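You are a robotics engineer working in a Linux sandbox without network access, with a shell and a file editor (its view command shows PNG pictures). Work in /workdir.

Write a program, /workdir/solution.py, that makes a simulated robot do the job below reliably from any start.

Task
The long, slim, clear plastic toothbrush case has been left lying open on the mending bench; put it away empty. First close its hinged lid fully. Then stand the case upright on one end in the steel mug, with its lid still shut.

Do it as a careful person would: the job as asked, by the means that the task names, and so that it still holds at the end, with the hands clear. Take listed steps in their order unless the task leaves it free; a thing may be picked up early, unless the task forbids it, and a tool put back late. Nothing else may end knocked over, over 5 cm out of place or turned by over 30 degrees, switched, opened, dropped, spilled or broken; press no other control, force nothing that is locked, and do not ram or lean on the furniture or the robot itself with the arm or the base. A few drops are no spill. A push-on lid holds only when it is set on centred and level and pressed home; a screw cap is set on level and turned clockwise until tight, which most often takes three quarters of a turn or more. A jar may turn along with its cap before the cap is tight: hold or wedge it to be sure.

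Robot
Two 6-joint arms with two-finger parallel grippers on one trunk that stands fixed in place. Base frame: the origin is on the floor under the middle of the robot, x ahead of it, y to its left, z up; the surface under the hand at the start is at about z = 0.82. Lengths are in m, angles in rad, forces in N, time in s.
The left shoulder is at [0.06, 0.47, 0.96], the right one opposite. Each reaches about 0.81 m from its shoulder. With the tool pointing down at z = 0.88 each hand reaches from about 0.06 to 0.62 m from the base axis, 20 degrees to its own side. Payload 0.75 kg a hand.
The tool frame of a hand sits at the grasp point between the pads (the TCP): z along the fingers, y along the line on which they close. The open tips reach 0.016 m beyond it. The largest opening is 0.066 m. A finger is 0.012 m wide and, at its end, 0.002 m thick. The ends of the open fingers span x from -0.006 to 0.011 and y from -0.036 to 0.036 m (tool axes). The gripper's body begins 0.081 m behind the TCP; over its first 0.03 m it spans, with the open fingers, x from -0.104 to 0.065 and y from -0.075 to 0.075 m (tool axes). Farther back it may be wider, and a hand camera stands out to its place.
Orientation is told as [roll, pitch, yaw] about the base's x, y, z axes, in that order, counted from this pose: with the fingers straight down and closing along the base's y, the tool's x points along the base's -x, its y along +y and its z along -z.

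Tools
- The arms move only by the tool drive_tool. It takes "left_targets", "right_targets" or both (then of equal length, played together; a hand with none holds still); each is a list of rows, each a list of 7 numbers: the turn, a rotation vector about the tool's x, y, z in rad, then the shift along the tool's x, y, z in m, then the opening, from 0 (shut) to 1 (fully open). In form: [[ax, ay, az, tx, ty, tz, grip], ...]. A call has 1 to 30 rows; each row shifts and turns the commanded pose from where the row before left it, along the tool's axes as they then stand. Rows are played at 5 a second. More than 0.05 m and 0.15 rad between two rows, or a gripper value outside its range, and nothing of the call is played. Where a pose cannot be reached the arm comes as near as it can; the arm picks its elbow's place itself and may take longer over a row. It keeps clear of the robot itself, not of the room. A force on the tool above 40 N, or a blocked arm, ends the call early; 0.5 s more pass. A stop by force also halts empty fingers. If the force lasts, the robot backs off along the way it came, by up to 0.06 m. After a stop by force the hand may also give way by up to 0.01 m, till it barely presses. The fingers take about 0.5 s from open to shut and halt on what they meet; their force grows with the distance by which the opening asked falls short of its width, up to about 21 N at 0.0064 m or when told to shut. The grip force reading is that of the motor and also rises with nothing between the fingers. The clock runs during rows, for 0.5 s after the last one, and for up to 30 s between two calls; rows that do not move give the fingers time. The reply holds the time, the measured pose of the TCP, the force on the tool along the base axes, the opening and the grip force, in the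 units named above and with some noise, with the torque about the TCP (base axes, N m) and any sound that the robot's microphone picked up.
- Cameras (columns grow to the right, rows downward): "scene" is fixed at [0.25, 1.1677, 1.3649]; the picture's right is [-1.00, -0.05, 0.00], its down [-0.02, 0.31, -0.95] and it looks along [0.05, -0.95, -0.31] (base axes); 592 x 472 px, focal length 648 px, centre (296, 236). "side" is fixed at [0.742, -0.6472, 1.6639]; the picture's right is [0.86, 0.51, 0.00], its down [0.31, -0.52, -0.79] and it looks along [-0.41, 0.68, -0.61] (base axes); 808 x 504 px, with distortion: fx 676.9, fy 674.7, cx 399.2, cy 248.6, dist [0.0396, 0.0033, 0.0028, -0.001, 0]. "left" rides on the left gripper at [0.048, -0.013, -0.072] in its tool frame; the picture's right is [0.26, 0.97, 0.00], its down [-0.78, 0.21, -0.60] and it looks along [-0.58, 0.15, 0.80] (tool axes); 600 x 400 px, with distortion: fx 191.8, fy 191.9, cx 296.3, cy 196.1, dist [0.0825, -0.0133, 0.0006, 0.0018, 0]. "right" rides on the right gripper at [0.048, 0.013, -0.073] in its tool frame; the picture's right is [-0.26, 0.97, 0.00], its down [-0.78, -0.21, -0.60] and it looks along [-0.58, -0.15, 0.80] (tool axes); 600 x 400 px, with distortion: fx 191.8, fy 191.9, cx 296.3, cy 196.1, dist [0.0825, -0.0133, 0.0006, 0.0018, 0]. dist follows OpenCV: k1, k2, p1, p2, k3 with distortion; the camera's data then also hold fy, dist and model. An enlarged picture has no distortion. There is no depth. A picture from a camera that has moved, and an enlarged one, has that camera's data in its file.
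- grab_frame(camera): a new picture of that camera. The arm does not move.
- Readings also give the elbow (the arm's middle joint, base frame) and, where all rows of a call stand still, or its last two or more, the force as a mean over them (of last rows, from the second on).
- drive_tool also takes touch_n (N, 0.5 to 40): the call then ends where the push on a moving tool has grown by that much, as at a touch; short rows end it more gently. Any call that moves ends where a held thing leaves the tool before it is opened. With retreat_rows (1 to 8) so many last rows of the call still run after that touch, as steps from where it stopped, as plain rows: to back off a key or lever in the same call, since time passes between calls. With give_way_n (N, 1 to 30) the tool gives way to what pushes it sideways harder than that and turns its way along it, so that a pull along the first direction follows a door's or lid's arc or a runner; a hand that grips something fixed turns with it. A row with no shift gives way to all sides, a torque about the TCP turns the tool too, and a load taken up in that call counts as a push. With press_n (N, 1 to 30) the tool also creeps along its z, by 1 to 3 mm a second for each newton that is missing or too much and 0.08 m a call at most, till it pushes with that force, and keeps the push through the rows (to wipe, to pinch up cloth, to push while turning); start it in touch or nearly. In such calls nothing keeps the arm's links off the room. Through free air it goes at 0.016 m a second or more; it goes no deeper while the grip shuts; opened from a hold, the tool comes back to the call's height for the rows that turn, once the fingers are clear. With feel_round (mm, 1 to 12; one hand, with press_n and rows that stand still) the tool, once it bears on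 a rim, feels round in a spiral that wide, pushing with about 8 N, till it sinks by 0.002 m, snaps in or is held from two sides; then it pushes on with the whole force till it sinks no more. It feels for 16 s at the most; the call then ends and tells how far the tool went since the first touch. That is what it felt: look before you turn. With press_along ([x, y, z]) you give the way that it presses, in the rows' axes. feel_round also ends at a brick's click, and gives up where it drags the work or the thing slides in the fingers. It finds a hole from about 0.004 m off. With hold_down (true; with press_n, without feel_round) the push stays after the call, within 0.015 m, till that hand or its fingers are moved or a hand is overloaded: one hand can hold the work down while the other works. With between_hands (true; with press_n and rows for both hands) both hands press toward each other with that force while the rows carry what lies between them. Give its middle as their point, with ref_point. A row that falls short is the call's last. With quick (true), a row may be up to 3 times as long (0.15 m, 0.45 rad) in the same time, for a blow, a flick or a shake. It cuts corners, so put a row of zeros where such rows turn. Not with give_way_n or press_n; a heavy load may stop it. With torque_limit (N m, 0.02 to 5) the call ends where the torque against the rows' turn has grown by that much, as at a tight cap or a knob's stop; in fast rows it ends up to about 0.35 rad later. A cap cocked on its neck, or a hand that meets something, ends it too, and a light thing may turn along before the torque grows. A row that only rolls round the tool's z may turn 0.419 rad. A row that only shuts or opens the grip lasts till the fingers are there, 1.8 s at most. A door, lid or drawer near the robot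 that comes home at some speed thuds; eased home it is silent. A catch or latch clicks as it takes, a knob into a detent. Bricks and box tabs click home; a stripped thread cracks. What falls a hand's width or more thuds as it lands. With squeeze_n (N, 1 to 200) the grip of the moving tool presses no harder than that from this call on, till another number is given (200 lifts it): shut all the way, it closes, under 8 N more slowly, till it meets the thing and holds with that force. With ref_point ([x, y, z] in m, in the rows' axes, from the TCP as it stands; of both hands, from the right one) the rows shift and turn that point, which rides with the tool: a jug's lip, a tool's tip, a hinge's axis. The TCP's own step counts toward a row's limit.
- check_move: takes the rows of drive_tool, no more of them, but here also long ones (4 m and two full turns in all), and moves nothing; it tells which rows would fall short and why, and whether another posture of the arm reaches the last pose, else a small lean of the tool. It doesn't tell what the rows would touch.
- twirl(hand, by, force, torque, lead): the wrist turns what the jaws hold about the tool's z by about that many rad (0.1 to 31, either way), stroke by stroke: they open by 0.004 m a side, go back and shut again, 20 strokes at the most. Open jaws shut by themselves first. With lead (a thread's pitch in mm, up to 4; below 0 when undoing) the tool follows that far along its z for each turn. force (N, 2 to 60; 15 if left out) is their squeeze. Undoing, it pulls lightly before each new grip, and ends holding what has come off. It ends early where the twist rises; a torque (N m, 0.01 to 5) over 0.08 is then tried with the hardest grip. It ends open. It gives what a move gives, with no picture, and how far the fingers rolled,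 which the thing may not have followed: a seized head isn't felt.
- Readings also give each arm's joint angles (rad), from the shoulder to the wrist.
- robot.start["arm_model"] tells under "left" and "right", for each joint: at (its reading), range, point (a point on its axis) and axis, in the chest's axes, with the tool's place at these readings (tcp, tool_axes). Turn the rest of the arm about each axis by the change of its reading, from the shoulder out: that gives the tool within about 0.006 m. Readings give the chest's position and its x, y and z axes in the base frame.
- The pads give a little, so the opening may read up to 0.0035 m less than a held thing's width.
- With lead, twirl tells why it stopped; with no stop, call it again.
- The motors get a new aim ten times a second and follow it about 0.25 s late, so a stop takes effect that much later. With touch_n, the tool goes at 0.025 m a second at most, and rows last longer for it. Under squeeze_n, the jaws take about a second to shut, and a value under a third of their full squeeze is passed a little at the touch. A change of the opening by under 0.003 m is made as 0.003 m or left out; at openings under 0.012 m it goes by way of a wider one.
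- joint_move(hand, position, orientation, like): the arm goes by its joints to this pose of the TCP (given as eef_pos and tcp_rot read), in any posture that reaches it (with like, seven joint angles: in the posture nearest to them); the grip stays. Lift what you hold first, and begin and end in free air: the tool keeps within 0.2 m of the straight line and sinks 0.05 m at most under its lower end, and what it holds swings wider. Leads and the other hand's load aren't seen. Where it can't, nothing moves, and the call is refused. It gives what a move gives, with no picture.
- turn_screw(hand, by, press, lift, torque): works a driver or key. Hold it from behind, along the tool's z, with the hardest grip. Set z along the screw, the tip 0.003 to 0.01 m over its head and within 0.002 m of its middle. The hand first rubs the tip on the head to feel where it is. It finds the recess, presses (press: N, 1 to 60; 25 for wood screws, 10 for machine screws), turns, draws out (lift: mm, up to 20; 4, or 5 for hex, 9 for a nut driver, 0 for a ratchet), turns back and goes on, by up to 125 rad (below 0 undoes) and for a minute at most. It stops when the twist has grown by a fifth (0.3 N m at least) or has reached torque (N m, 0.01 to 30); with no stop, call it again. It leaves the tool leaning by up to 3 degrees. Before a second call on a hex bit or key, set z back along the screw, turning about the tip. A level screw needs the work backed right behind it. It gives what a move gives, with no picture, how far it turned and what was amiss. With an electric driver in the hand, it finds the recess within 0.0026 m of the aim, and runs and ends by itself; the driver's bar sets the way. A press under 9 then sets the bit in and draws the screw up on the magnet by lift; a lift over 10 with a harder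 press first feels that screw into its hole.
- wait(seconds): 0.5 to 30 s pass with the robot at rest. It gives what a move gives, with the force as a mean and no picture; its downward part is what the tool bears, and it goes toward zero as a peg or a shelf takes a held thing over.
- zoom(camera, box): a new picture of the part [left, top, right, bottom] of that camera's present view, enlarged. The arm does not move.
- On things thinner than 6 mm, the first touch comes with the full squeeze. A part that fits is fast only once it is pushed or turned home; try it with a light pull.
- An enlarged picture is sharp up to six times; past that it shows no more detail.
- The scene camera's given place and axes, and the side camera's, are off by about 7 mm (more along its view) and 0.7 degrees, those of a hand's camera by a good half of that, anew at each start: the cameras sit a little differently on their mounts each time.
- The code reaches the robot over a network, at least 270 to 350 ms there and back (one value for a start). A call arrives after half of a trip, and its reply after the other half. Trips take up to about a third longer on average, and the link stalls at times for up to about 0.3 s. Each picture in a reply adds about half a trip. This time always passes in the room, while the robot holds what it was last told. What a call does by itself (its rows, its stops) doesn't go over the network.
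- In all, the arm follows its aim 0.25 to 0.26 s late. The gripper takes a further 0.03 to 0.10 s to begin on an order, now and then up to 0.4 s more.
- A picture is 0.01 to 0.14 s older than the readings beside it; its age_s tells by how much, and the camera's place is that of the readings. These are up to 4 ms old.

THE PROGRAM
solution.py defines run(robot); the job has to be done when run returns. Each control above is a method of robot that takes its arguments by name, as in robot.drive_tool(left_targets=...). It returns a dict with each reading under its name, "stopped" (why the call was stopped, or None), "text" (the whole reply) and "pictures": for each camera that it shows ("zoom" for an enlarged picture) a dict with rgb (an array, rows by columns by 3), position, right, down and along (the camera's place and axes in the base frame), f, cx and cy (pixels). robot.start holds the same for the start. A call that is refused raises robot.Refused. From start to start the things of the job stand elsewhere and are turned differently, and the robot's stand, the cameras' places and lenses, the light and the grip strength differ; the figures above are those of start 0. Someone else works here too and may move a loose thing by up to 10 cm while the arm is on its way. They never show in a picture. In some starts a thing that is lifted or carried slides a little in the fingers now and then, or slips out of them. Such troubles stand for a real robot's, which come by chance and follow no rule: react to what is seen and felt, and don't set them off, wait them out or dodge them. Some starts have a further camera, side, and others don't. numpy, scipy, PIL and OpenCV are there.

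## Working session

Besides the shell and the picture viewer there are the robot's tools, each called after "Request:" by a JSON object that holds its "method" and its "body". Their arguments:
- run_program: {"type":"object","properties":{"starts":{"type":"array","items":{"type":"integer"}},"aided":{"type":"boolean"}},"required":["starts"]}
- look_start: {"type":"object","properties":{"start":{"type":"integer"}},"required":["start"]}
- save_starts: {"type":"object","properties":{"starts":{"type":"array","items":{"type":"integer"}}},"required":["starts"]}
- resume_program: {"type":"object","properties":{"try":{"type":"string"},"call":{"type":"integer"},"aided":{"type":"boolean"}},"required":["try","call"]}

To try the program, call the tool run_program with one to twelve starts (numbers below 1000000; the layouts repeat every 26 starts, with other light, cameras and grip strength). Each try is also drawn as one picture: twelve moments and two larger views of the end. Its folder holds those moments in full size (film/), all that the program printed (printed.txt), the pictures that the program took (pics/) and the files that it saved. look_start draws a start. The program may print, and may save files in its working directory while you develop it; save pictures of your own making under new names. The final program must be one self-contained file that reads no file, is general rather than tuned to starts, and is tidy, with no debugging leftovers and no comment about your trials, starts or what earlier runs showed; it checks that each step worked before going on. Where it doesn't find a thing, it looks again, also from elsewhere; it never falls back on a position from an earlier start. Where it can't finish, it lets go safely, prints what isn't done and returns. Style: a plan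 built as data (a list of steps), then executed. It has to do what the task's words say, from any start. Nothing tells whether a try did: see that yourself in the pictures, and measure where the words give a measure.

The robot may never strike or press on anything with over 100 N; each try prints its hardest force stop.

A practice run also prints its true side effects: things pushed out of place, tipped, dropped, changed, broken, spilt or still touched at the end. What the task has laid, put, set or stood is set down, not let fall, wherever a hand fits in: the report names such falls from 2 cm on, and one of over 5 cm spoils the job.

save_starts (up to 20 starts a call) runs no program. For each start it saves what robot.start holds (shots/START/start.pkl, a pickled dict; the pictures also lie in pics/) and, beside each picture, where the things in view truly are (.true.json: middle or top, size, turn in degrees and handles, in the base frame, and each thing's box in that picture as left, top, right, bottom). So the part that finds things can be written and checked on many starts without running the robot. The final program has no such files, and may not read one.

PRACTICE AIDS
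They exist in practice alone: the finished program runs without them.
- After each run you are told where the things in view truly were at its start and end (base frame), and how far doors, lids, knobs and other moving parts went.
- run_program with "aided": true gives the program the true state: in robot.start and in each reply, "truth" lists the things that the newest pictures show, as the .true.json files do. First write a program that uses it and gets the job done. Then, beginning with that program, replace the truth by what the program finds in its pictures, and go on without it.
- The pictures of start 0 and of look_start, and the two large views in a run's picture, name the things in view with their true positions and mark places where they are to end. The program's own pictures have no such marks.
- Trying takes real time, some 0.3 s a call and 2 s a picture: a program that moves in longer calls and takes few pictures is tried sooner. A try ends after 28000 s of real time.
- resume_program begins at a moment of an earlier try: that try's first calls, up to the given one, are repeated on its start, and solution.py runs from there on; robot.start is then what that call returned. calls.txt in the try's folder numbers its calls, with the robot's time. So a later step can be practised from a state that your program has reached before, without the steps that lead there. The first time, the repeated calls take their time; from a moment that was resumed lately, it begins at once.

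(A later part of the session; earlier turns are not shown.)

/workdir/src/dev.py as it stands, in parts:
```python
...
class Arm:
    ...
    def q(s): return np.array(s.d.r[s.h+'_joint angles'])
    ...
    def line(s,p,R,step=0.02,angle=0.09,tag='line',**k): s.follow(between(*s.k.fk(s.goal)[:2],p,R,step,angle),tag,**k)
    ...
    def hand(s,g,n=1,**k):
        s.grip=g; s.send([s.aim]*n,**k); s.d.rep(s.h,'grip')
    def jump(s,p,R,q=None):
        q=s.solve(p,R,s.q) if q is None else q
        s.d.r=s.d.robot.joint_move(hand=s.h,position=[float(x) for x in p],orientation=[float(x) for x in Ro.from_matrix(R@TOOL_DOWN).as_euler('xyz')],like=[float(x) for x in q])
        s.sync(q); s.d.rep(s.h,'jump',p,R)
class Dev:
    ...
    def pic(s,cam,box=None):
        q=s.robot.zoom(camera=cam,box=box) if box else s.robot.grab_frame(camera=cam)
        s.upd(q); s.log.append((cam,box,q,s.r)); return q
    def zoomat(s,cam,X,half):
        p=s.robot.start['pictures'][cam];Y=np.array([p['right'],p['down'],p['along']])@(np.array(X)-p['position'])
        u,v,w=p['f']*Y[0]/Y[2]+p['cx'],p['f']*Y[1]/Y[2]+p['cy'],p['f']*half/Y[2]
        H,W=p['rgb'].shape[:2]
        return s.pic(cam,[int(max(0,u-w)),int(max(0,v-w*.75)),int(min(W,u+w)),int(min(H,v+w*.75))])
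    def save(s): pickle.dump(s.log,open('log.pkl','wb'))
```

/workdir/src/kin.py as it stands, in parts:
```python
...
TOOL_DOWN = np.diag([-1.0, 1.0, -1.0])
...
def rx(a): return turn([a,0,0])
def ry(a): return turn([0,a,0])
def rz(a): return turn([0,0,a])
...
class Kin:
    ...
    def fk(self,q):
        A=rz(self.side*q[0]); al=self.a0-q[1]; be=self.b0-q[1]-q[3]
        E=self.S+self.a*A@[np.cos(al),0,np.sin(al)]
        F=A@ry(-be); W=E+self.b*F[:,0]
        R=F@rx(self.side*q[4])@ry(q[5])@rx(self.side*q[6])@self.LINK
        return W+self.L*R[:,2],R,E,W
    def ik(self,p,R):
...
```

```bash
cd /workdir; cat summ.py mont.py last.sh camerr.py; python3 summ.py | head -45
```

```text
import json,glob,pickle,os
for s in sorted(int(d) for d in os.listdir('shots')):
    T={}
    for f in glob.glob(f'shots/{s}/pics/*.true.json'):
        for t in json.load(open(f))['things']: T[t['name']]=t
    st=pickle.load(open(f'shots/{s}/start.pkl','rb'))
    c=T.get('toothbrush travel case');l=T.get('travel case lid');m=T.get('steel mug');b=T.get('toothbrush')
    print(s,'case',c['centre'],c['size'],c['yaw'],'lid',l['centre'],l['axis'],l['pivot'],l['now'],l['handles'])
    print('    mug',m['centre'],m['size'],m['yaw'],'brush',b and (b['centre'],b['yaw']), list(st['pictures']), st['left_eef_pos'],st['right_eef_pos'], st['pictures']['scene']['position'])
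import sys,cv2,numpy as np
def mont(files,out,cols,scale=1.0,labels=None):
    ims=[cv2.imread(f) if isinstance(f,str) else f for f in files]
    ims=[cv2.resize(i,None,fx=scale,fy=scale,interpolation=cv2.INTER_AREA if scale<1 else cv2.INTER_CUBIC) for i in ims]
    h=max(i.shape[0] for i in ims);w=max(i.shape[1] for i in ims)
    rows=(len(ims)+cols-1)//cols
    M=np.zeros((rows*h,cols*w,3),np.uint8)
    for k,i in enumerate(ims):
        r,c=divmod(k,cols)
        M[r*h:r*h+i.shape[0],c*w:c*w+i.shape[1]]=i
        if labels: cv2.putText(M,str(labels[k]),(c*w+4,r*h+16),0,0.5,(0,255,255),1)
    cv2.imwrite(out,M)
d=$(ls -d runs/* | tail -1); python3 -c "
from mont import mont
import glob
f=sorted(glob.glob('$d/pics/*zoom.png'))
mont(f[:6],'v/a.png',3,0.7,[x[-12:] for x in f])
"
import json,glob,pickle,os,numpy as np,cv2
from scipy.spatial.transform import Rotation as Ro
from scipy.optimize import least_squares
np.set_printoptions(precision=1,suppress=True,linewidth=200)
R0=np.diag([-1.,1,-1])
def proj(p,X,C=None,R=None):
    C=np.array(p['position']) if C is None else C
    R=np.array([p['right'],p['down'],p['along']]) if R is None else R
    Y=(X-C)@R.T
    x,y=Y[:,0]/Y[:,2],Y[:,1]/Y[:,2]
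    if p.get('dist') is not None:
        k1,k2,p1,p2,k3=p['dist']; r2=x*x+y*y; k=1+k1*r2+k2*r2*r2
        x,y=x*k+2*p1*x*y+p2*(r2+2*x*x),y*k+p1*(r2+2*y*y)+2*p2*x*y
    return np.c_[p['f']*x+p['cx'],p.get('fy',p['f'])*y+p['cy']]
def corners(t):
    a=np.radians(t['yaw']);s=np.array(t['size'])/2
    S=np.array([[i,j,k] for i in(-1,1) for j in(-1,1) for k in(-1,1)])*s
    return S@Ro.from_euler('z',a).as_matrix().T+t['centre']
def fit(p,things):
    H,W=p['rgb'].shape[:2]
    R=np.array([p['right'],p['down'],p['along']]);C=np.array(p['position'])
    th=[t for t in things if 'box' in t and t['box'][0]>0 and t['box'][1]>0 and t['box'][2]<W-1 and t['box'][3]<H-1]
    def res(v):
        Rv=R@Ro.from_rotvec(v[:3]).as_matrix().T;out=[]
        for t in th:
            b=np.array(t['box'],float)
            if 'size' in t and t.get('tilt',0)==0:
                u=proj(p,corners(t),C+v[3:],Rv); out+=list(np.r_[u.min(0),u.max(0)]-b)
            elif 'corners' in t:
                u=proj(p,np.array(t['corners']),C+v[3:],Rv); out+=list(0.5*(np.r_[u.min(0),u.max(0)]-b))
            elif b[2]-b[0]<25:
                u=proj(p,np.array([t['centre']]),C+v[3:],Rv)[0]; out+=list(u-(b[:2]+b[2:])/2)
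        return np.r_[out,v[3:]*30]
    s=least_squares(res,np.zeros(6),loss='soft_l1')
    return s.x,np.median(abs(s.fun)),len(th)
if __name__=='__main__':
  for s in range(0,24):
    st=pickle.load(open(f'shots/{s}/start.pkl','rb'))
    for h in ['left','right']:
        p=st['pictures'][h]
        v,e,n=fit(p,json.load(open(f'shots/{s}/pics/000_{h}.true.json'))['things'])
        q1=st[h+'_joint angles'][0]*(1 if h=='right' else -1)
        A=Ro.from_euler('z',-q1)
        tcp=np.array(st[h+'_eef_pos']);C=np.array(p['position'])
        d=C+v[3:]+Ro.from_rotvec(v[:3]).apply(tcp-C)-tcp
        print(s,h[0],'rot(rad,tan,z)',np.degrees(A.apply(v[:3])),'cam',1000*A.apply(v[3:]),'tcp',1000*A.apply(d),round(e,2),n)
0 case [0.387, 0.029, 0.831] [0.194, 0.036, 0.022] 83.0 lid [0.355, 0.033, 0.856] [-0.12, -0.99, 0.0] [0.369, 0.031, 0.842] 110.0 [[0.351, 0.034, 0.874]]
    mug [0.432, 0.257, 0.864] [0.116, 0.07, 0.088] 66.0 brush ([0.451, -0.3, 0.828], 90.0) ['scene', 'right', 'left', 'side'] [0.2878, 0.2065, 1.1501] [0.2878, -0.0374, 1.0931] [0.25   1.1677 1.3649]
1 case [0.403, -0.027, 0.831] [0.194, 0.036, 0.022] 100.0 lid [0.371, -0.033, 0.856] [0.18, -0.98, 0.0] [0.385, -0.03, 0.842] 110.0 [[0.367, -0.034, 0.874]]
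    mug [0.369, 0.304, 0.864] [0.116, 0.07, 0.088] 29.0 brush ([0.308, -0.3, 0.828], 90.0) ['scene', 'right', 'left', 'side'] [0.2938, 0.1977, 1.0947] [0.281, -0.0722, 1.0938] [0.9421 0.4253 1.3335]
2 case [0.444, -0.057, 0.831] [0.194, 0.036, 0.022] -132.0 lid [0.468, -0.079, 0.856] [0.67, 0.75, 0.0] [0.457, -0.069, 0.842] 110.0 [[0.471, -0.081, 0.874]]
    mug [0.374, 0.212, 0.864] [0.116, 0.07, 0.088] -120.0 brush ([0.42, -0.263, 0.828], 90.0) ['scene', 'right', 'left', 'side'] [0.2781, 0.0815, 1.0939] [0.2654, -0.116, 1.0941] [0.7092 0.7307 1.2306]
3 case [0.411, 0.009, 0.831] [0.194, 0.036, 0.022] 18.0 lid [0.401, 0.04, 0.856] [-0.95, -0.31, 0.0] [0.405, 0.026, 0.842] 110.0 [[0.399, 0.044, 0.874]]
    mug [0.433, 0.329, 0.864] [0.116, 0.07, 0.088] 24.0 brush ([0.42, -0.246, 0.828], 90.0) ['scene', 'right', 'left', 'side'] [0.2987, 0.1904, 1.0941] [0.287, -0.0438, 1.0924] [0.2748 1.2211 1.3889]
4 case [0.356, -0.085, 0.831] [0.194, 0.036, 0.022] 75.0 lid [0.324, -0.076, 0.856] [-0.26, -0.97, 0.0] [0.339, -0.08, 0.842] 110.0 [[0.321, -0.075, 0.874]]
    mug [0.337, 0.238, 0.864] [0.116, 0.07, 0.088] -82.0 brush ([0.42, -0.235, 0.828], 90.0) ['scene', 'right', 'left', 'side'] [0.2802, 0.0747, 1.0936] [0.3023, -0.1853, 1.1259] [-0.2739 -0.5128  1.2407]
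5 case [0.426, 0.063, 0.831] [0.194, 0.036, 0.022] 165.0 lid [0.417, 0.032, 0.856] [0.97, -0.26, 0.0] [0.421, 0.046, 0.842] 110.0 [[0.416, 0.028, 0.874]]
    mug [0.469, 0.193, 0.864] [0.116, 0.07, 0.088] -66.0 brush ([0.42, -0.234, 0.828], 90.0) ['scene', 'right', 'left', 'side'] [0.3417, 0.2422, 1.0945] [0.2862, -0.0492, 1.0934] [ 0.9012 -0.2482  1.3233]
6 case [0.438, -0.078, 0.831] [0.194, 0.036, 0.022] -13.0 lid [0.445, -0.046, 0.856] [-0.98, 0.22, 0.0] [0.442, -0.06, 0.842] 110.0 [[0.446, -0.042, 0.874]]
    mug [0.475, 0.122, 0.864] [0.116, 0.07, 0.088] 144.0 brush ([0.42, -0.386, 0.828], 90.0) ['scene', 'right', 'left', 'side'] [0.2808, 0.0738, 1.094] [0.2619, -0.1252, 1.0947] [ 0.2279 -0.6567  1.2808]
7 case [0.424, 0.07, 0.831] [0.194, 0.036, 0.022] -139.0 lid [0.445, 0.045, 0.856] [0.76, 0.65, 0.0] [0.436, 0.056, 0.842] 110.0 [[0.448, 0.042, 0.874]]
    mug [0.486, 0.32, 0.864] [0.116, 0.07, 0.088] -54.0 brush ([0.42, -0.215, 0.828], 90.0) ['scene', 'right', 'left', 'side'] [0.2725, 0.2261, 1.1603] [0.2834, -0.0647, 1.0938] [0.8798 0.6648 1.1846]
8 case [0.439, -0.306, 0.831] [0.194, 0.036, 0.022] 138.0 lid [0.417, -0.33, 0.856] [0.74, -0.67, 0.0] [0.427, -0.319, 0.842] 110.0 [[0.414, -0.333, 0.874]]
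    mug [0.464, 0.059, 0.864] [0.116, 0.07, 0.088] 169.0 brush ([0.47, -0.542, 0.828], 90.0) ['scene', 'right', 'left', 'side'] [0.3962, 0.4695, 1.0914] [0.3379, -0.3494, 1.0957] [0.9522 0.6623 1.4165]
9 case [0.434, -0.227, 0.831] [0.194, 0.036, 0.022] 20.0 lid [0.423, -0.196, 0.856] [-0.94, -0.34, 0.0] [0.428, -0.21, 0.842] 110.0 [[0.422, -0.192, 0.874]]
    mug [0.479, 0.157, 0.864] [0.116, 0.07, 0.088] -17.0 brush ([0.42, -0.42, 0.828], 90.0) ['scene', 'right', 'left', 'side'] [0.2896, 0.0234, 1.0928] [0.3143, -0.2769, 1.1603] [0.7087 0.6544 1.2572]
10 case [0.461, -0.158, 0.831] [0.194, 0.036, 0.022] 119.0 lid [0.432, -0.174, 0.856] [0.48, -0.88, 0.0] [0.445, -0.167, 0.842] 110.0 [[0.429, -0.176, 0.874]]
    mug [0.37, 0.028, 0.864] [0.116, 0.07, 0.088] 52.0 brush ([0.42, -0.52, 0.828], 90.0) ['scene', 'right', 'left', 'side'] [0.2898, 0.0217, 1.0932] [0.3382, -0.2464, 1.0948] [ 0.4024 -0.8051  1.2496]
11 case [0.392, -0.259, 0.831] [0.194, 0.036, 0.022] 103.0 lid [0.36, -0.266, 0.856] [0.22, -0.98, 0.0] [0.374, -0.263, 0.842] 110.0 [[0.356, -0.267, 0.874]]
    mug [0.356, 0.066, 0.864] [0.116, 0.07, 0.088] -85.0 brush ([0.42, -0.492, 0.828], 90.0) ['scene', 'right', 'left', 'side'] [0.3002, 0.4701, 1.158] [0.3454, -0.4439, 1.1661] [0.8014 0.731  1.2858]
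12 case [0.435, 0.08, 0.831] [0.194, 0.036, 0.022] 132.0 lid [0.411, 0.058, 0.856] [0.67, -0.74, 0.0] [0.422, 0.068, 0.842] 110.0 [[0.408, 0.055, 0.874]]
    mug [0.404, 0.247, 0.864] [0.116, 0.07, 0.088] 32.0 brush ([0.42, -0.224, 0.828], 90.0) ['scene', 'right', 'left', 'side'] [0.3096, 0.2815, 1.0953] [0.2891, -0.0206, 1.0937] [0.7672 0.7189 1.2096]
13 case [0.382, -0.216, 0.831] [0.194, 0.036, 0.022] -99.0 lid [0.414, -0.221, 0.856] [0.16, 0.99, 0.0] [0.4, -0.219, 0.842] 110.0 [[0.418, -0.222, 0.874]]
    mug [0.491, -0.016, 0.864] [0.116, 0.07, 0.088] 30.0 brush ([0.42, -0.571, 0.828], 90.0) ['scene', 'right', 'left', 'side'] [0.3974, 0.4707, 1.1243] [0.3761, -0.3884, 1.1291] [-0.3994 -0.4152  1.1735]
14 case [0.404, -0.137, 0.831] [0.194, 0.036, 0.022] 51.0 lid [0.378, -0.117, 0.856] [-0.63, -0.78, 0.0] [0.39, -0.126, 0.842] 110.0 [[0.375, -0.114, 0.874]]
    mug [0.348, 0.123, 0.864] [0.116, 0.07, 0.088] -93.0 brush ([0.42, -0.437, 0.828], 90.0) ['scene', 'right', 'left', 'side'] [0.2845, 0.0591, 1.0937] [0.3438, -0.2787, 1.0947] [-0.2803 -0.4793  1.3046]
15 case [0.387, 0.106, 0.831] [0.194, 0.036, 0.022] -151.0 lid [0.403, 0.077, 0.856] [0.87, 0.49, 0.0] [0.396, 0.09, 0.842] 110.0 [[0.405, 0.074, 0.874]]
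    mug [0.395, 0.326, 0.864] [0.116, 0.07, 0.088] -66.0 brush None ['scene', 'right', 'left', 'side'] [0.39, 0.4178, 1.1216] [0.3007, -0.4704, 1.1585] [0.9326 0.6093 1.1976]
16 case [0.412, -0.065, 0.831] [0.194, 0.036, 0.022] -49.0 lid [0.437, -0.044, 0.856] [-0.65, 0.76, 0.0] [0.426, -0.053, 0.842] 110.0 [[0.44, -0.041, 0.874]]
    mug [0.504, 0.268, 0.864] [0.116, 0.07, 0.088] -11.0 brush ([0.47, -0.294, 0.828], 90.0) ['scene', 'right', 'left', 'side'] [0.3115, 0.17, 1.0944] [0.2616, -0.1245, 1.0941] [ 0.6633 -0.9682  1.2807]
17 case [0.458, -0.061, 0.831] [0.194, 0.036, 0.022] 81.0 lid [0.426, -0.056, 0.856] [-0.15, -0.99, 0.0] [0.44, -0.058, 0.842] 110.0 [[0.422, -0.055, 0.874]]
    mug [0.388, 0.199, 0.864] [0.116, 0.07, 0.088] 129.0 brush ([0.36, -0.35, 0.828], 90.0) ['scene', 'right', 'left', 'side'] [0.2662, 0.1155, 1.0946] [0.2679, -0.1105, 1.0939] [0.9677 0.4202 1.2394]
18 case [0.456, -0.003, 0.831] [0.194, 0.036, 0.022] -142.0 lid [0.476, -0.029, 0.856] [0.78, 0.62, 0.0] [0.467, -0.017, 0.842] 110.0 [[0.479, -0.032, 0.874]]
    mug [0.478, 0.314, 0.864] [0.116, 0.07, 0.088] -154.0 brush ([0.42, -0.233, 0.828], 90.0) ['scene', 'right', 'left', 'side'] [0.2613, 0.127, 1.0941] [0.2806, -0.0745, 1.0934] [0.7295 0.8322 1.1645]
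19 case [0.328, -0.049, 0.831] [0.194, 0.036, 0.022] -92.0 lid [0.361, -0.05, 0.856] [0.03, 1.0, 0.0] [0.346, -0.05, 0.842] 110.0 [[0.365, -0.05, 0.874]]
    mug [0.407, 0.288, 0.864] [0.116, 0.07, 0.088] -13.0 brush ([0.42, -0.34, 0.828], 90.0) ['scene', 'right', 'left', 'side'] [0.2598, 0.1286, 1.094] [0.2637, -0.1216, 1.0948] [0.9985 0.9177 1.2017]
20 case [0.441, -0.097, 0.831] [0.194, 0.036, 0.022] 166.0 lid [0.433, -0.129, 0.856] [0.97, -0.24, 0.0] [0.437, -0.114, 0.842] 110.0 [[0.432, -0.132, 0.874]]
    mug [0.526, 0.242, 0.864] [0.116, 0.07, 0.088] 69.0 brush ([0.47, -0.34, 0.828], 90.0) ['scene', 'right', 'left', 'side'] [0.2628, 0.1228, 1.0943] [0.3007, -0.1882, 1.1354] [ 0.526  -0.6316  1.334 ]
21 case [0.37, -0.254, 0.831] [0.194, 0.036, 0.022] -143.0 lid [0.39, -0.28, 0.856] [0.8, 0.6, 0.0] [0.381, -0.268, 0.842] 110.0 [[0.392, -0.283, 0.874]]
    mug [0.384, -0.025, 0.864] [0.116, 0.07, 0.088] -52.0 brush ([0.42, -0.52, 0.828], 90.0) ['scene', 'right', 'left', 'side'] [0.3964, 0.4695, 1.0919] [0.3191, -0.346, 1.096] [-0.5166 -0.1696  1.3539]
22 case [0.354, -0.169, 0.831] [0.194, 0.036, 0.022] 76.0 lid [0.322, -0.161, 0.856] [-0.24, -0.97, 0.0] [0.337, -0.165, 0.842] 110.0 [[0.318, -0.16, 0.874]]
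```

View /workdir/start0/pics/000_right.png

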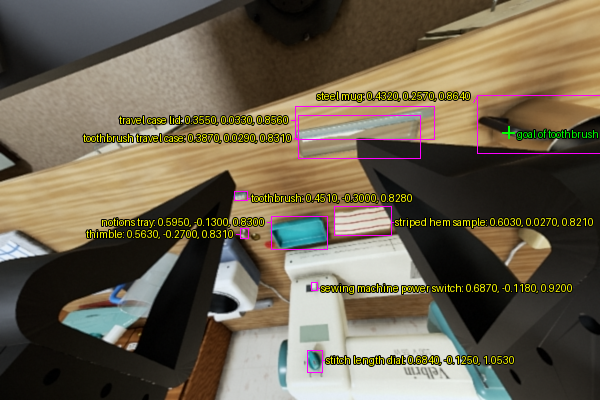

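View /workdir/start0/pics/000_side.png

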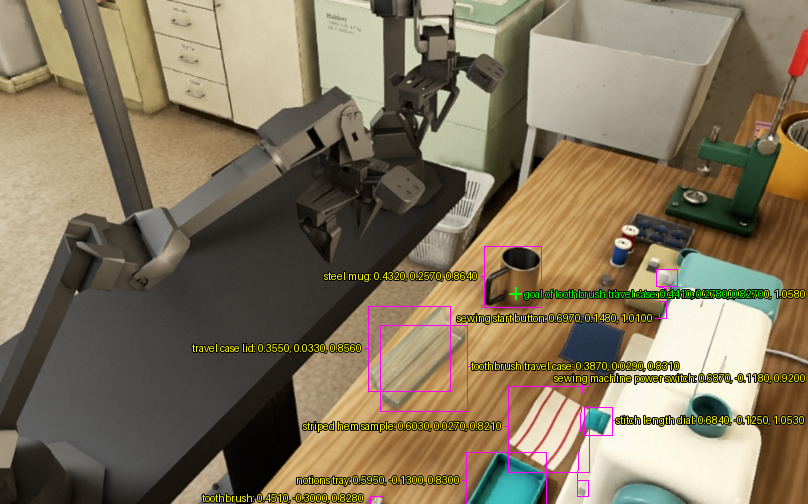

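```bash
cd /workdir; cat runs/009_start13/trace.txt; cat runs/009_start9/trace.txt; ls runs/009_start9 runs/009_start9/*; ls runs/007_start11/pics runs/008_start11/pics
```

```text
jump rel [-679 -288 269] err [-0 3 -0][-0 -0 0] F [-1 7 7] T 0.33 w 0.0661 | [0.382, -0.216, 0.831] -99.0 tilt 0 lid 110.0  
jump rel [2 31 113] err [2 2 -1][-0 -1 -0] F [-2 3 6] T -0.18 w 0.0661 | [0.382, -0.216, 0.831] -99.0 tilt 0 lid 110.0  
line rel [-1 29 44] err [-1 -1 0][-0 0 0] F [-3 4 6] T -0.17 w 0.0661 | [0.382, -0.216, 0.831] -99.0 tilt 0 lid 110.0  
grip rel [-2 37 41] err  F [-4 8 6] T -0.32 w 0.0095 | [0.373, -0.216, 0.832] -98.0 tilt 2 lid 110.0  
0 rel [-2 33 43] err [-1 1 2][0 0 -0] F [-10 14 3] T -0.31 w 0.0092 | [0.373, -0.216, 0.831] -98.0 tilt 1 lid 103.8  
10 rel [-0 28 45] err [-0 1 4][0 0 0] F [-10 11 2] T -0.32 w 0.0092 | [0.373, -0.215, 0.831] -98.0 tilt 1 lid 96.6  
20 rel [-0 22 45] err [-0 2 5][0 0 -0] F [-9 9 4] T -0.20 w 0.0092 | [0.373, -0.215, 0.832] -98.0 tilt 4 lid 83.5  
30 rel [-1 16 42] err [-1 3 6][0 1 -0] F [-10 9 4] T -0.08 w 0.009 | [0.374, -0.215, 0.834] -98.0 tilt 9 lid 68.3  
40 rel [1 10 38] err [-1 3 6][1 1 0] F [-4 5 9] T -0.08 w 0.009 | [0.376, -0.214, 0.836] -98.0 tilt 19 lid 47.7  
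50 rel [2 5 27] err [-1 1 3][0 0 -0] F [-4 2 8] T -0.25 w 0.009 | [0.374, -0.212, 0.84] -98.0 tilt 42 lid 15.4  
line rel [2 5 27] err [0 0 -1][0 0 -0] F [-5 4 -8] T -0.18 w 0.009 | [0.373, -0.213, 0.84] -98.0 tilt 42 lid 15.5  
grip rel [2 3 32] err  F [-2 1 1] T 0.03 w 0.0301 | [0.375, -0.213, 0.835] -93.0 tilt 14 lid 18.8  
out rel [2 0 35] err [0 -0 -4][-0 -0 -0] F [-10 8 -7] T -0.15 w 0.0301 | [0.371, -0.212, 0.836] -92.0 tilt 17 lid 18.9  
out rel [4 10 38] err [0 -1 -3][-0 -0 -0] F [-10 9 -7] T -0.09 w 0.0301 | [0.355, -0.211, 0.842] -83.0 tilt 48 lid 19.1  
out rel [3 5 39] err [0 -1 -3][-0 -0 -0] F [-10 9 -7] T -0.12 w 0.0301 | [0.354, -0.21, 0.847] -85.0 tilt 36 lid 19.1  
out rel [4 8 38] err [0 -1 -4][-0 -0 -0] F [-9 8 -9] T -0.09 w 0.0301 | [0.344, -0.209, 0.855] -85.0 tilt 46 lid 19.2  
line rel [10 -8 92] err [0 -1 1][0 0 -0] F [8 -13 -4] T 0.27 w 0.0301 | [0.379, -0.204, 0.839] -86.0 tilt 83 lid 19.3  
jump rel [30 762 268] err [1 -1 -1][-0 1 -0] F [7 -3 10] T -0.04 w 0.066 | [0.434, -0.227, 0.831] 20.0 tilt 0 lid 110.0  
jump rel [-1 28 113] err [-1 -1 -1][0 0 -1] F [3 1 5] T -0.05 w 0.066 | [0.434, -0.227, 0.831] 20.0 tilt 0 lid 110.0  
line rel [-2 29 45] err [-2 -0 1][-0 0 -0] F [2 1 6] T -0.08 w 0.066 | [0.434, -0.227, 0.831] 20.0 tilt 0 lid 110.0  
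settle rel [2 31 44] err [2 1 0][0 -0 -0] F [-14 -7 1] T -0.09 w 0.066 | [0.434, -0.227, 0.831] 20.0 tilt 0 lid 110.0  
settle rel [-2 29 41] err [-2 -0 -2][-0 0 -0] F [15 6 -4] T 0.17 w 0.066 | [0.434, -0.227, 0.831] 20.0 tilt 0 lid 110.0  
settle rel [-1 30 42] err [-1 0 -1][-0 -0 0] F [5 3 -5] T -0.06 w 0.066 | [0.434, -0.227, 0.831] 20.0 tilt 0 lid 110.0  
grip rel [-1 33 42] err  F [3 2 -1] T -0.11 w 0.0098 | [0.437, -0.229, 0.832] 22.0 tilt 2 lid 110.0  
0 rel [-1 28 45] err [0 2 4][-0 -0 0] F [15 6 2] T -0.21 w 0.0098 | [0.437, -0.229, 0.831] 22.0 tilt 0 lid 103.0  
10 rel [-1 24 46] err [1 2 5][0 -1 0] F [13 4 3] T -0.13 w 0.0097 | [0.438, -0.23, 0.831] 22.0 tilt 0 lid 93.7  
20 rel [-1 19 47] err [1 3 7][0 -1 -0] F [10 2 6] T -0.02 w 0.0097 | [0.438, -0.23, 0.831] 22.0 tilt 0 lid 84.2  
30 rel [-0 14 48] err [2 3 9][0 -1 -0] F [1 3 11] T -0.18 w 0.0097 | [0.438, -0.231, 0.831] 22.0 tilt 0 lid 74.8  
40 rel [-1 9 48] err [2 3 11][0 -1 -0] F [0 1 14] T -0.19 w 0.0097 | [0.439, -0.231, 0.831] 23.0 tilt 0 lid 65.1  
50 rel [-0 3 47] err [3 2 14][1 -1 -1] F [-6 1 17] T -0.18 w 0.0097 | [0.439, -0.231, 0.831] 23.0 tilt 0 lid 55.1  
line rel [-0 3 46] err [3 2 9][1 -1 -1] F [-0 3 -0] T 0.09 w 0.0097 | [0.439, -0.231, 0.831] 23.0 tilt 0 lid 54.9  
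grip rel [-3 -0 44] err  F [-0 1 -3] T 0.22 w 0.0298 | [0.439, -0.231, 0.831] 23.0 tilt 0 lid 54.9  
out rel [-2 -6 46] err [2 -1 2][-0 -1 0] F [-3 2 -6] T -0.10 w 0.0298 | [0.439, -0.231, 0.831] 23.0 tilt 0 lid 54.9  
out rel [-3 -12 50] err [1 -1 -2][-0 0 0] F [1 1 -9] T -0.18 w 0.0298 | [0.439, -0.231, 0.831] 23.0 tilt 0 lid 54.9  
out rel [-3 -19 57] err [1 -1 -1][-0 0 0] F [0 1 -8] T -0.13 w 0.0298 | [0.439, -0.231, 0.831] 23.0 tilt 0 lid 54.9  
out rel [-3 -24 64] err [1 -1 -1][-0 0 0] F [0 1 -9] T -0.12 w 0.0298 | [0.439, -0.231, 0.831] 23.0 tilt 0 lid 54.9  
line rel [-4 -4 101] err [-0 -0 2][0 -0 0] F [-15 -3 -3] T 0.14 w 0.0298 | [0.439, -0.231, 0.831] 23.0 tilt 0 lid 54.9  
runs/009_start9/calls.txt
runs/009_start9/film.png
runs/009_start9/log.pkl
runs/009_start9/printed.txt
runs/009_start9/solution.py
runs/009_start9/trace.txt

runs/009_start9:
calls.txt
film
film.png
log.pkl
pics
printed.txt
solution.py
trace.txt

runs/009_start9/film:
00_0s.png
01_6s.png
02_6s.png
03_13s.png
04_13s.png
05_18s.png
06_18s.png
07_24s.png
08_24s.png
09_31s.png
10_31s.png
11_32s.png

runs/009_start9/pics:
000_left.json
000_left.png
000_right.json
000_right.png
000_scene.json
000_scene.png
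000_side.json
000_side.png
017_zoom.json
017_zoom.png
027_zoom.json
027_zoom.png
runs/007_start11/pics:
000_left.json
000_left.png
000_right.json
000_right.png
000_scene.json
000_scene.png
000_side.json
000_side.png
009_zoom.json
009_zoom.png
024_zoom.json
024_zoom.png
029_zoom.json
029_zoom.png
035_zoom.json
035_zoom.png
046_zoom.json
046_zoom.png
049_zoom.json
049_zoom.png

runs/008_start11/pics:
000_left.json
000_left.png
000_right.json
000_right.png
000_scene.json
000_scene.png
000_side.json
000_side.png
009_zoom.json
009_zoom.png
013_zoom.json
013_zoom.png
018_zoom.json
018_zoom.png
024_zoom.json
024_zoom.png
035_zoom.json
035_zoom.png
038_zoom.json
038_zoom.png
```

```bash
cd /workdir; cat > src/e2.py <<'EOF'
def run(robot):
    d=Dev(robot)
    def frame():
        c=d.T['toothbrush travel case'];C=np.array(c['centre']);C[2]=0.82;return C,rz(np.radians(c['yaw']))
    C,A=frame()
    H=C+A@[0,0.018,0.022]
    def pose(H,rho,pitch,fl,u,b,lead=0,roll=None):
        T=A@rx(np.radians(rho)); R=A@rx(np.radians(rho if roll is None else roll))@ry(np.radians(pitch))@rz(fl)@TOOL_DOWN
        return H+T@[0,b,u]-0.016*R[:,2]-lead*A[:,1],R
    opts=[]
    for h,k in d.k.items():
      for pitch in range(-30,31,10):
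        for fl in(0,np.pi):
            ps=[pose(H,rho,pitch,fl,0.016,0.0055,0.015*(rho+10)/60) for rho in range(-10,60,10)]+[pose(H,-10,pitch,fl,0.07,0.0055),pose(H,50,pitch,fl,0.05,0.025,0.015)]
            qs=[k.ik(*p) for p in ps]
            if all(qs) and max(np.linalg.norm(p-0.2*R[:,2]-k.S) for p,R in ps)<0.593: opts.append((0.3*max(abs(q[0][6]) for q in qs)+abs(pitch)/20,h,fl,pitch))
    if not opts: print('none');return
    _,h,fl,pitch=min(opts);a=d.arm[h];print(h,fl,pitch)
    o=d.arm['left' if h=='right' else 'right'];o.jump(np.array([0.2,-0.5*o.k.side,1.1]),TOOL_DOWN)
    a.jump(*pose(H,-10,pitch,fl,0.07,0.0055))
    d.pic(h)
    a.line(*pose(H,-10,pitch,fl,0.016,0.0055))
    a.hand(0)
    for rho in range(0,55,10):
        p,R=pose(H,rho,pitch,fl,0.016,0.0055,0.015*(rho+10)/60); a.line(p-[0,0,0.003-0.006*rho/50],R,angle=0.05,tag=str(rho))
    d.zoomat('scene',H,0.12)
    H=H-0.015*A[:,1]
    a.line(p+[0,0,0.005],R)
    a.hand(0.4)
    a.line(*pose(H,48,pitch,fl,0.05,0.009,roll=50),step=0.01,tag='out')
    a.grip=0
    a.line(*pose(H,35,pitch,fl,0.05,0.025,roll=50),step=0.01,tag='up')
    d.pic(h)
    a.line(*pose(H,35,pitch,fl,0.026,0.025,roll=50),step=0.01,tag='in')
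    for i,rho in enumerate(range(35,91,11)):
        a.line(*pose(H,rho,pitch,fl,0.026,0.014,0.0015*i,roll=50-4*i),step=0.004,tag='arc%d'%rho)
    d.zoomat('scene',H,0.12)
    p,R=a.k.fk(a.goal)[:2]
    for i in range(1,8):
        a.line(p-[0,0,0.003*i],R,step=0.004,tag='press')
        if a.d.r['stopped']: break
    d.zoomat('scene',H,0.12)
    a.line(p+[0,0,0.03],R,tag='off')
    d.pic(h)
    d.save()
EOF
cat src/kin.py src/dev.py src/e2.py > solution.py
```

```text
(no output)
```

Request:
{"method": "run_program", "body": {"starts": [9,13,11], "aided": true}}

```text
start 9: the program ran to its end; ended at 45 s after 35 calls; force stops 0; side effects: none; picture: runs/010_start9/film.png
truly, at the start (base frame, m): travel case lid middle [0.423, -0.196, 0.856], turned to 110.0 degrees (shut 0.0, open 110.0); toothbrush travel case middle [0.434, -0.227, 0.831], turned 20.0 degrees; steel mug middle [0.479, 0.157, 0.864], turned -17.0 degrees; toothbrush middle [0.42, -0.42, 0.828], turned 90.0 degrees; stitch length dial middle [0.684, -0.125, 1.053], turned to 60.0 degrees (shut 0.0, open 180.0); thimble middle [0.563, -0.27, 0.831], turned 90.0 degrees; striped hem sample middle [0.603, 0.027, 0.821], its own corners [[0.57, 0.097, 0.822], [0.561, -0.032, 0.822], [0.634, -0.043, 0.821], [0.643, 0.087, 0.821]], 100% lying open; thread tension dial middle [0.689, 0.155, 1.058], turned to 90.0 degrees (shut 0.0, open 180.0); ultrasonic start button middle [0.582, -0.42, 0.873], slid to -0.0 (shut 0.0, open 0.003); sewing start button middle [0.697, 0.148, 1.01], slid to -0.0 (shut 0.0, open 0.003); brass button middle [0.59, -0.25, 0.824], turned 90.0 degrees; notions tray middle [0.595, -0.13, 0.83], turned -90.0 degrees
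truly, at the end (base frame, m): travel case lid middle [0.451, -0.135, 0.828], turned to 110.0 degrees (shut 0.0, open 110.0); toothbrush travel case middle [0.471, -0.169, 0.841], turned 31.0 degrees; steel mug middle [0.479, 0.157, 0.864], turned -17.0 degrees; thimble middle [0.563, -0.27, 0.831], turned 90.0 degrees; brass button middle [0.59, -0.25, 0.824], turned 90.0 degrees; toothbrush middle [0.42, -0.42, 0.828], turned 90.0 degrees; coat button middle [0.63, -0.225, 0.822], turned 90.0 degrees; ultrasonic start button middle [0.582, -0.42, 0.873], slid to -0.0 (shut 0.0, open 0.003); notions tray middle [0.607, -0.131, 0.83], turned -90.0 degrees; ultrasonic bath middle [0.655, -0.37, 0.878], turned -90.0 degrees; sewing machine power switch middle [0.687, -0.118, 0.92], slid to 0.0 (shut 0.0, open 0.014); stitch length dial middle [0.684, -0.125, 1.053], turned to 60.0 degrees (shut 0.0, open 180.0); striped hem sample middle [0.603, 0.027, 0.821], its own corners [[0.57, 0.097, 0.822], [0.561, -0.032, 0.822], [0.634, -0.043, 0.821], [0.643, 0.087, 0.821]], 100% lying open; water jug middle [0.613, -0.551, 0.885], turned -110.0 degrees; sewing hand wheel middle [0.765, -0.199, 1.035], turned to -0.0 degrees (shut 0.0, open 360.0); sewing machine middle [0.755, 0.02, 0.968], turned -90.0 degrees
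truly, parts that move: travel case lid turns from 0 (shut) to 110 (open) degrees: 110 at the start, 110 to 110 on the way, 110 at the end; stitch length dial turns from 0 (shut) to 180 (open) degrees: 60 at the start, 60 to 60 on the way, 60 at the end; thread tension dial turns from 0 (shut) to 180 (open) degrees: 90 at the start, 90 to 90 on the way, 90 at the end; ultrasonic start button slides from 0 (shut) to 3 (open) mm: -0 at the start, -0 to -0 on the way, -0 at the end; sewing start button slides from 0 (shut) to 3 (open) mm: -0 at the start, -0 to -0 on the way, -0 at the end; sewing machine power switch slides from 0 (shut) to 14 (open) mm: 0 at the start, 0 to 0 on the way, 0 at the end; sewing hand wheel turns from 0 (shut) to 360 (open) degrees: -0 at the start, -0 to -0 on the way, -0 at the end
right 0 0

start 13: the program ran to its end; ended at 42 s after 35 calls; force stops 0; side effects: none; picture: runs/010_start13/film.png
truly, at the start (base frame, m): travel case lid middle [0.414, -0.221, 0.856], turned to 110.0 degrees (shut 0.0, open 110.0); toothbrush travel case middle [0.382, -0.216, 0.831], turned -99.0 degrees; steel mug middle [0.491, -0.016, 0.864], turned 30.0 degrees; thread spool middle [0.575, 0.42, 0.845], turned 90.0 degrees; thread spool middle [0.575, 0.37, 0.845], turned 90.0 degrees; cloth-wrapped button blank middle [0.585, 0.482, 0.828], turned 90.0 degrees; toothbrush middle [0.42, -0.571, 0.828], turned 90.0 degrees; press ram middle [0.655, 0.64, 0.95], slid to -0.0 (shut 0.0, open 0.058); thimble middle [0.563, -0.37, 0.831], turned 90.0 degrees; ultrasonic start button middle [0.582, -0.52, 0.873], slid to -0.0 (shut 0.0, open 0.003); cloth-wrapped button blank middle [0.585, 0.518, 0.828], turned 90.0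 degrees; stitch length dial middle [0.684, -0.225, 1.053], turned to 60.0 degrees (shut 0.0, open 180.0); cloth-wrapped button blank middle [0.62, 0.482, 0.828], turned 90.0 degrees; cloth-wrapped button blank middle [0.62, 0.518, 0.828], turned 90.0 degrees; blanks tray middle [0.62, 0.5, 0.827], turned 0.0 degrees; brass button middle [0.59, -0.35, 0.824], turned 90.0 degrees
truly, at the end (base frame, m): travel case lid middle [0.366, -0.214, 0.851], turned to -0.0 degrees (shut 0.0, open 110.0); toothbrush travel case middle [0.366, -0.214, 0.831], turned -99.0 degrees; steel mug middle [0.491, -0.016, 0.864], turned 30.0 degrees; notions tray middle [0.595, -0.23, 0.83], turned -90.0 degrees; thimble middle [0.563, -0.37, 0.831], turned 90.0 degrees; brass button middle [0.59, -0.35, 0.824], turned 90.0 degrees; striped hem sample middle [0.603, -0.073, 0.821], its own corners [[0.57, -0.003, 0.822], [0.561, -0.132, 0.822], [0.634, -0.143, 0.821], [0.643, -0.013, 0.821]], 100% lying open; coat button middle [0.63, -0.325, 0.822], turned 90.0 degrees; sewing machine power switch middle [0.687, -0.218, 0.92], slid to 0.0 (shut 0.0, open 0.014); toothbrush middle [0.42, -0.571, 0.828], turned 90.0 degrees; stitch length dial middle [0.684, -0.225, 1.053], turned to 60.0 degrees (shut 0.0, open 180.0); ultrasonic bath middle [0.655, -0.47, 0.878], turned -90.0 degrees; sewing machine middle [0.755, -0.08, 0.968], turned -90.0 degrees; denim patch middle [0.604, 0.127, 0.821], its own corners [[0.558, 0.189, 0.821], [0.563, 0.069, 0.822], [0.647, 0.066, 0.821], [0.642, 0.186, 0.821]], 100% lying open; sewing hand wheel middle [0.765, -0.299, 1.035], turned to -0.0 degrees (shut 0.0, open 360.0)
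truly, parts that move: travel case lid turns from 0 (shut) to 110 (open) degrees: 110 at the start, -0 to 110 on the way, -0 at the end; press ram slides from 0 (shut) to 58 (open) mm: -0 at the start, -0 to -0 on the way, -0 at the end; ultrasonic start button slides from 0 (shut) to 3 (open) mm: -0 at the start, -0 to -0 on the way, -0 at the end; stitch length dial turns from 0 (shut) to 180 (open) degrees: 60 at the start, 60 to 60 on the way, 60 at the end; sewing hand wheel turns from 0 (shut) to 360 (open) degrees: -0 at the start, -0 to -0 on the way, -0 at the end; sewing machine power switch slides from 0 (shut) to 14 (open) mm: 0 at the start, 0 to 0 on the way, 0 at the end; sewing start button slides from 0 (shut) to 3 (open) mm: -0 at the start, -0 to -0 on the way, -0 at the end; needle bar slides from 0 (shut) to 10 (open) mm: 0 at the start, 0 to 0 on the way, 0 at the end
right 3.141592653589793 0

start 11: the program ran to its end; ended at 45 s after 35 calls; force stops 0; side effects: none; picture: runs/010_start11/film.png
truly, at the start (base frame, m): travel case lid middle [0.36, -0.266, 0.856], turned to 110.0 degrees (shut 0.0, open 110.0); toothbrush travel case middle [0.392, -0.259, 0.831], turned 103.0 degrees; steel mug middle [0.356, 0.066, 0.864], turned -85.0 degrees; toothbrush middle [0.42, -0.492, 0.828], turned 90.0 degrees; ultrasonic start button middle [0.582, -0.47, 0.873], slid to -0.0 (shut 0.0, open 0.003); thread spool middle [0.575, 0.47, 0.845], turned 90.0 degrees; thread spool middle [0.575, 0.42, 0.845], turned 90.0 degrees; thimble middle [0.563, -0.32, 0.831], turned 90.0 degrees; water jug middle [0.613, -0.601, 0.885], turned -110.0 degrees; ultrasonic bath middle [0.655, -0.42, 0.878], turned -90.0 degrees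; cloth-wrapped button blank middle [0.585, 0.532, 0.828], turned 90.0 degrees; brass button middle [0.59, -0.3, 0.824], turned 90.0 degrees; spare bobbin middle [0.572, 0.35, 0.826], turned 90.0 degrees; cloth-wrapped button blank middle [0.585, 0.568, 0.828], turned 90.0 degrees; stitch length dial middle [0.684, -0.175, 1.053], turned to 60.0 degrees (shut 0.0, open 180.0)
truly, at the end (base frame, m): travel case lid middle [0.42, -0.249, 0.851], turned to -0.0 degrees (shut 0.0, open 110.0); toothbrush travel case middle [0.42, -0.249, 0.831], turned 105.0 degrees; steel mug middle [0.356, 0.066, 0.864], turned -85.0 degrees; thimble middle [0.563, -0.32, 0.831], turned 90.0 degrees; brass button middle [0.59, -0.3, 0.824], turned 90.0 degrees; notions tray middle [0.595, -0.18, 0.83], turned -90.0 degrees; coat button middle [0.63, -0.275, 0.822], turned 90.0 degrees; toothbrush middle [0.42, -0.492, 0.828], turned 90.0 degrees; ultrasonic start button middle [0.582, -0.47, 0.873], slid to -0.0 (shut 0.0, open 0.003); sewing machine power switch middle [0.687, -0.168, 0.92], slid to 0.0 (shut 0.0, open 0.014); ultrasonic bath middle [0.655, -0.42, 0.878], turned -90.0 degrees; striped hem sample middle [0.603, -0.023, 0.821], its own corners [[0.57, 0.047, 0.822], [0.561, -0.082, 0.822], [0.634, -0.093, 0.821], [0.643, 0.037, 0.821]], 100% lying open; stitch length dial middle [0.684, -0.175, 1.053], turned to 60.0 degrees (shut 0.0, open 180.0); sewing hand wheel middle [0.765, -0.249, 1.035], turned to -0.0 degrees (shut 0.0, open 360.0); water jug middle [0.613, -0.601, 0.885], turned -110.0 degrees; sewing machine middle [0.755, -0.03, 0.968], turned -90.0 degrees
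truly, parts that move: travel case lid turns from 0 (shut) to 110 (open) degrees: 110 at the start, -0 to 110 on the way, -0 at the end; ultrasonic start button slides from 0 (shut) to 3 (open) mm: -0 at the start, -0 to -0 on the way, -0 at the end; stitch length dial turns from 0 (shut) to 180 (open) degrees: 60 at the start, 60 to 60 on the way, 60 at the end; sewing machine power switch slides from 0 (shut) to 14 (open) mm: 0 at the start, 0 to 0 on the way, 0 at the end; sewing hand wheel turns from 0 (shut) to 360 (open) degrees: -0 at the start, -0 to -0 on the way, -0 at the end
right 0 -10
```

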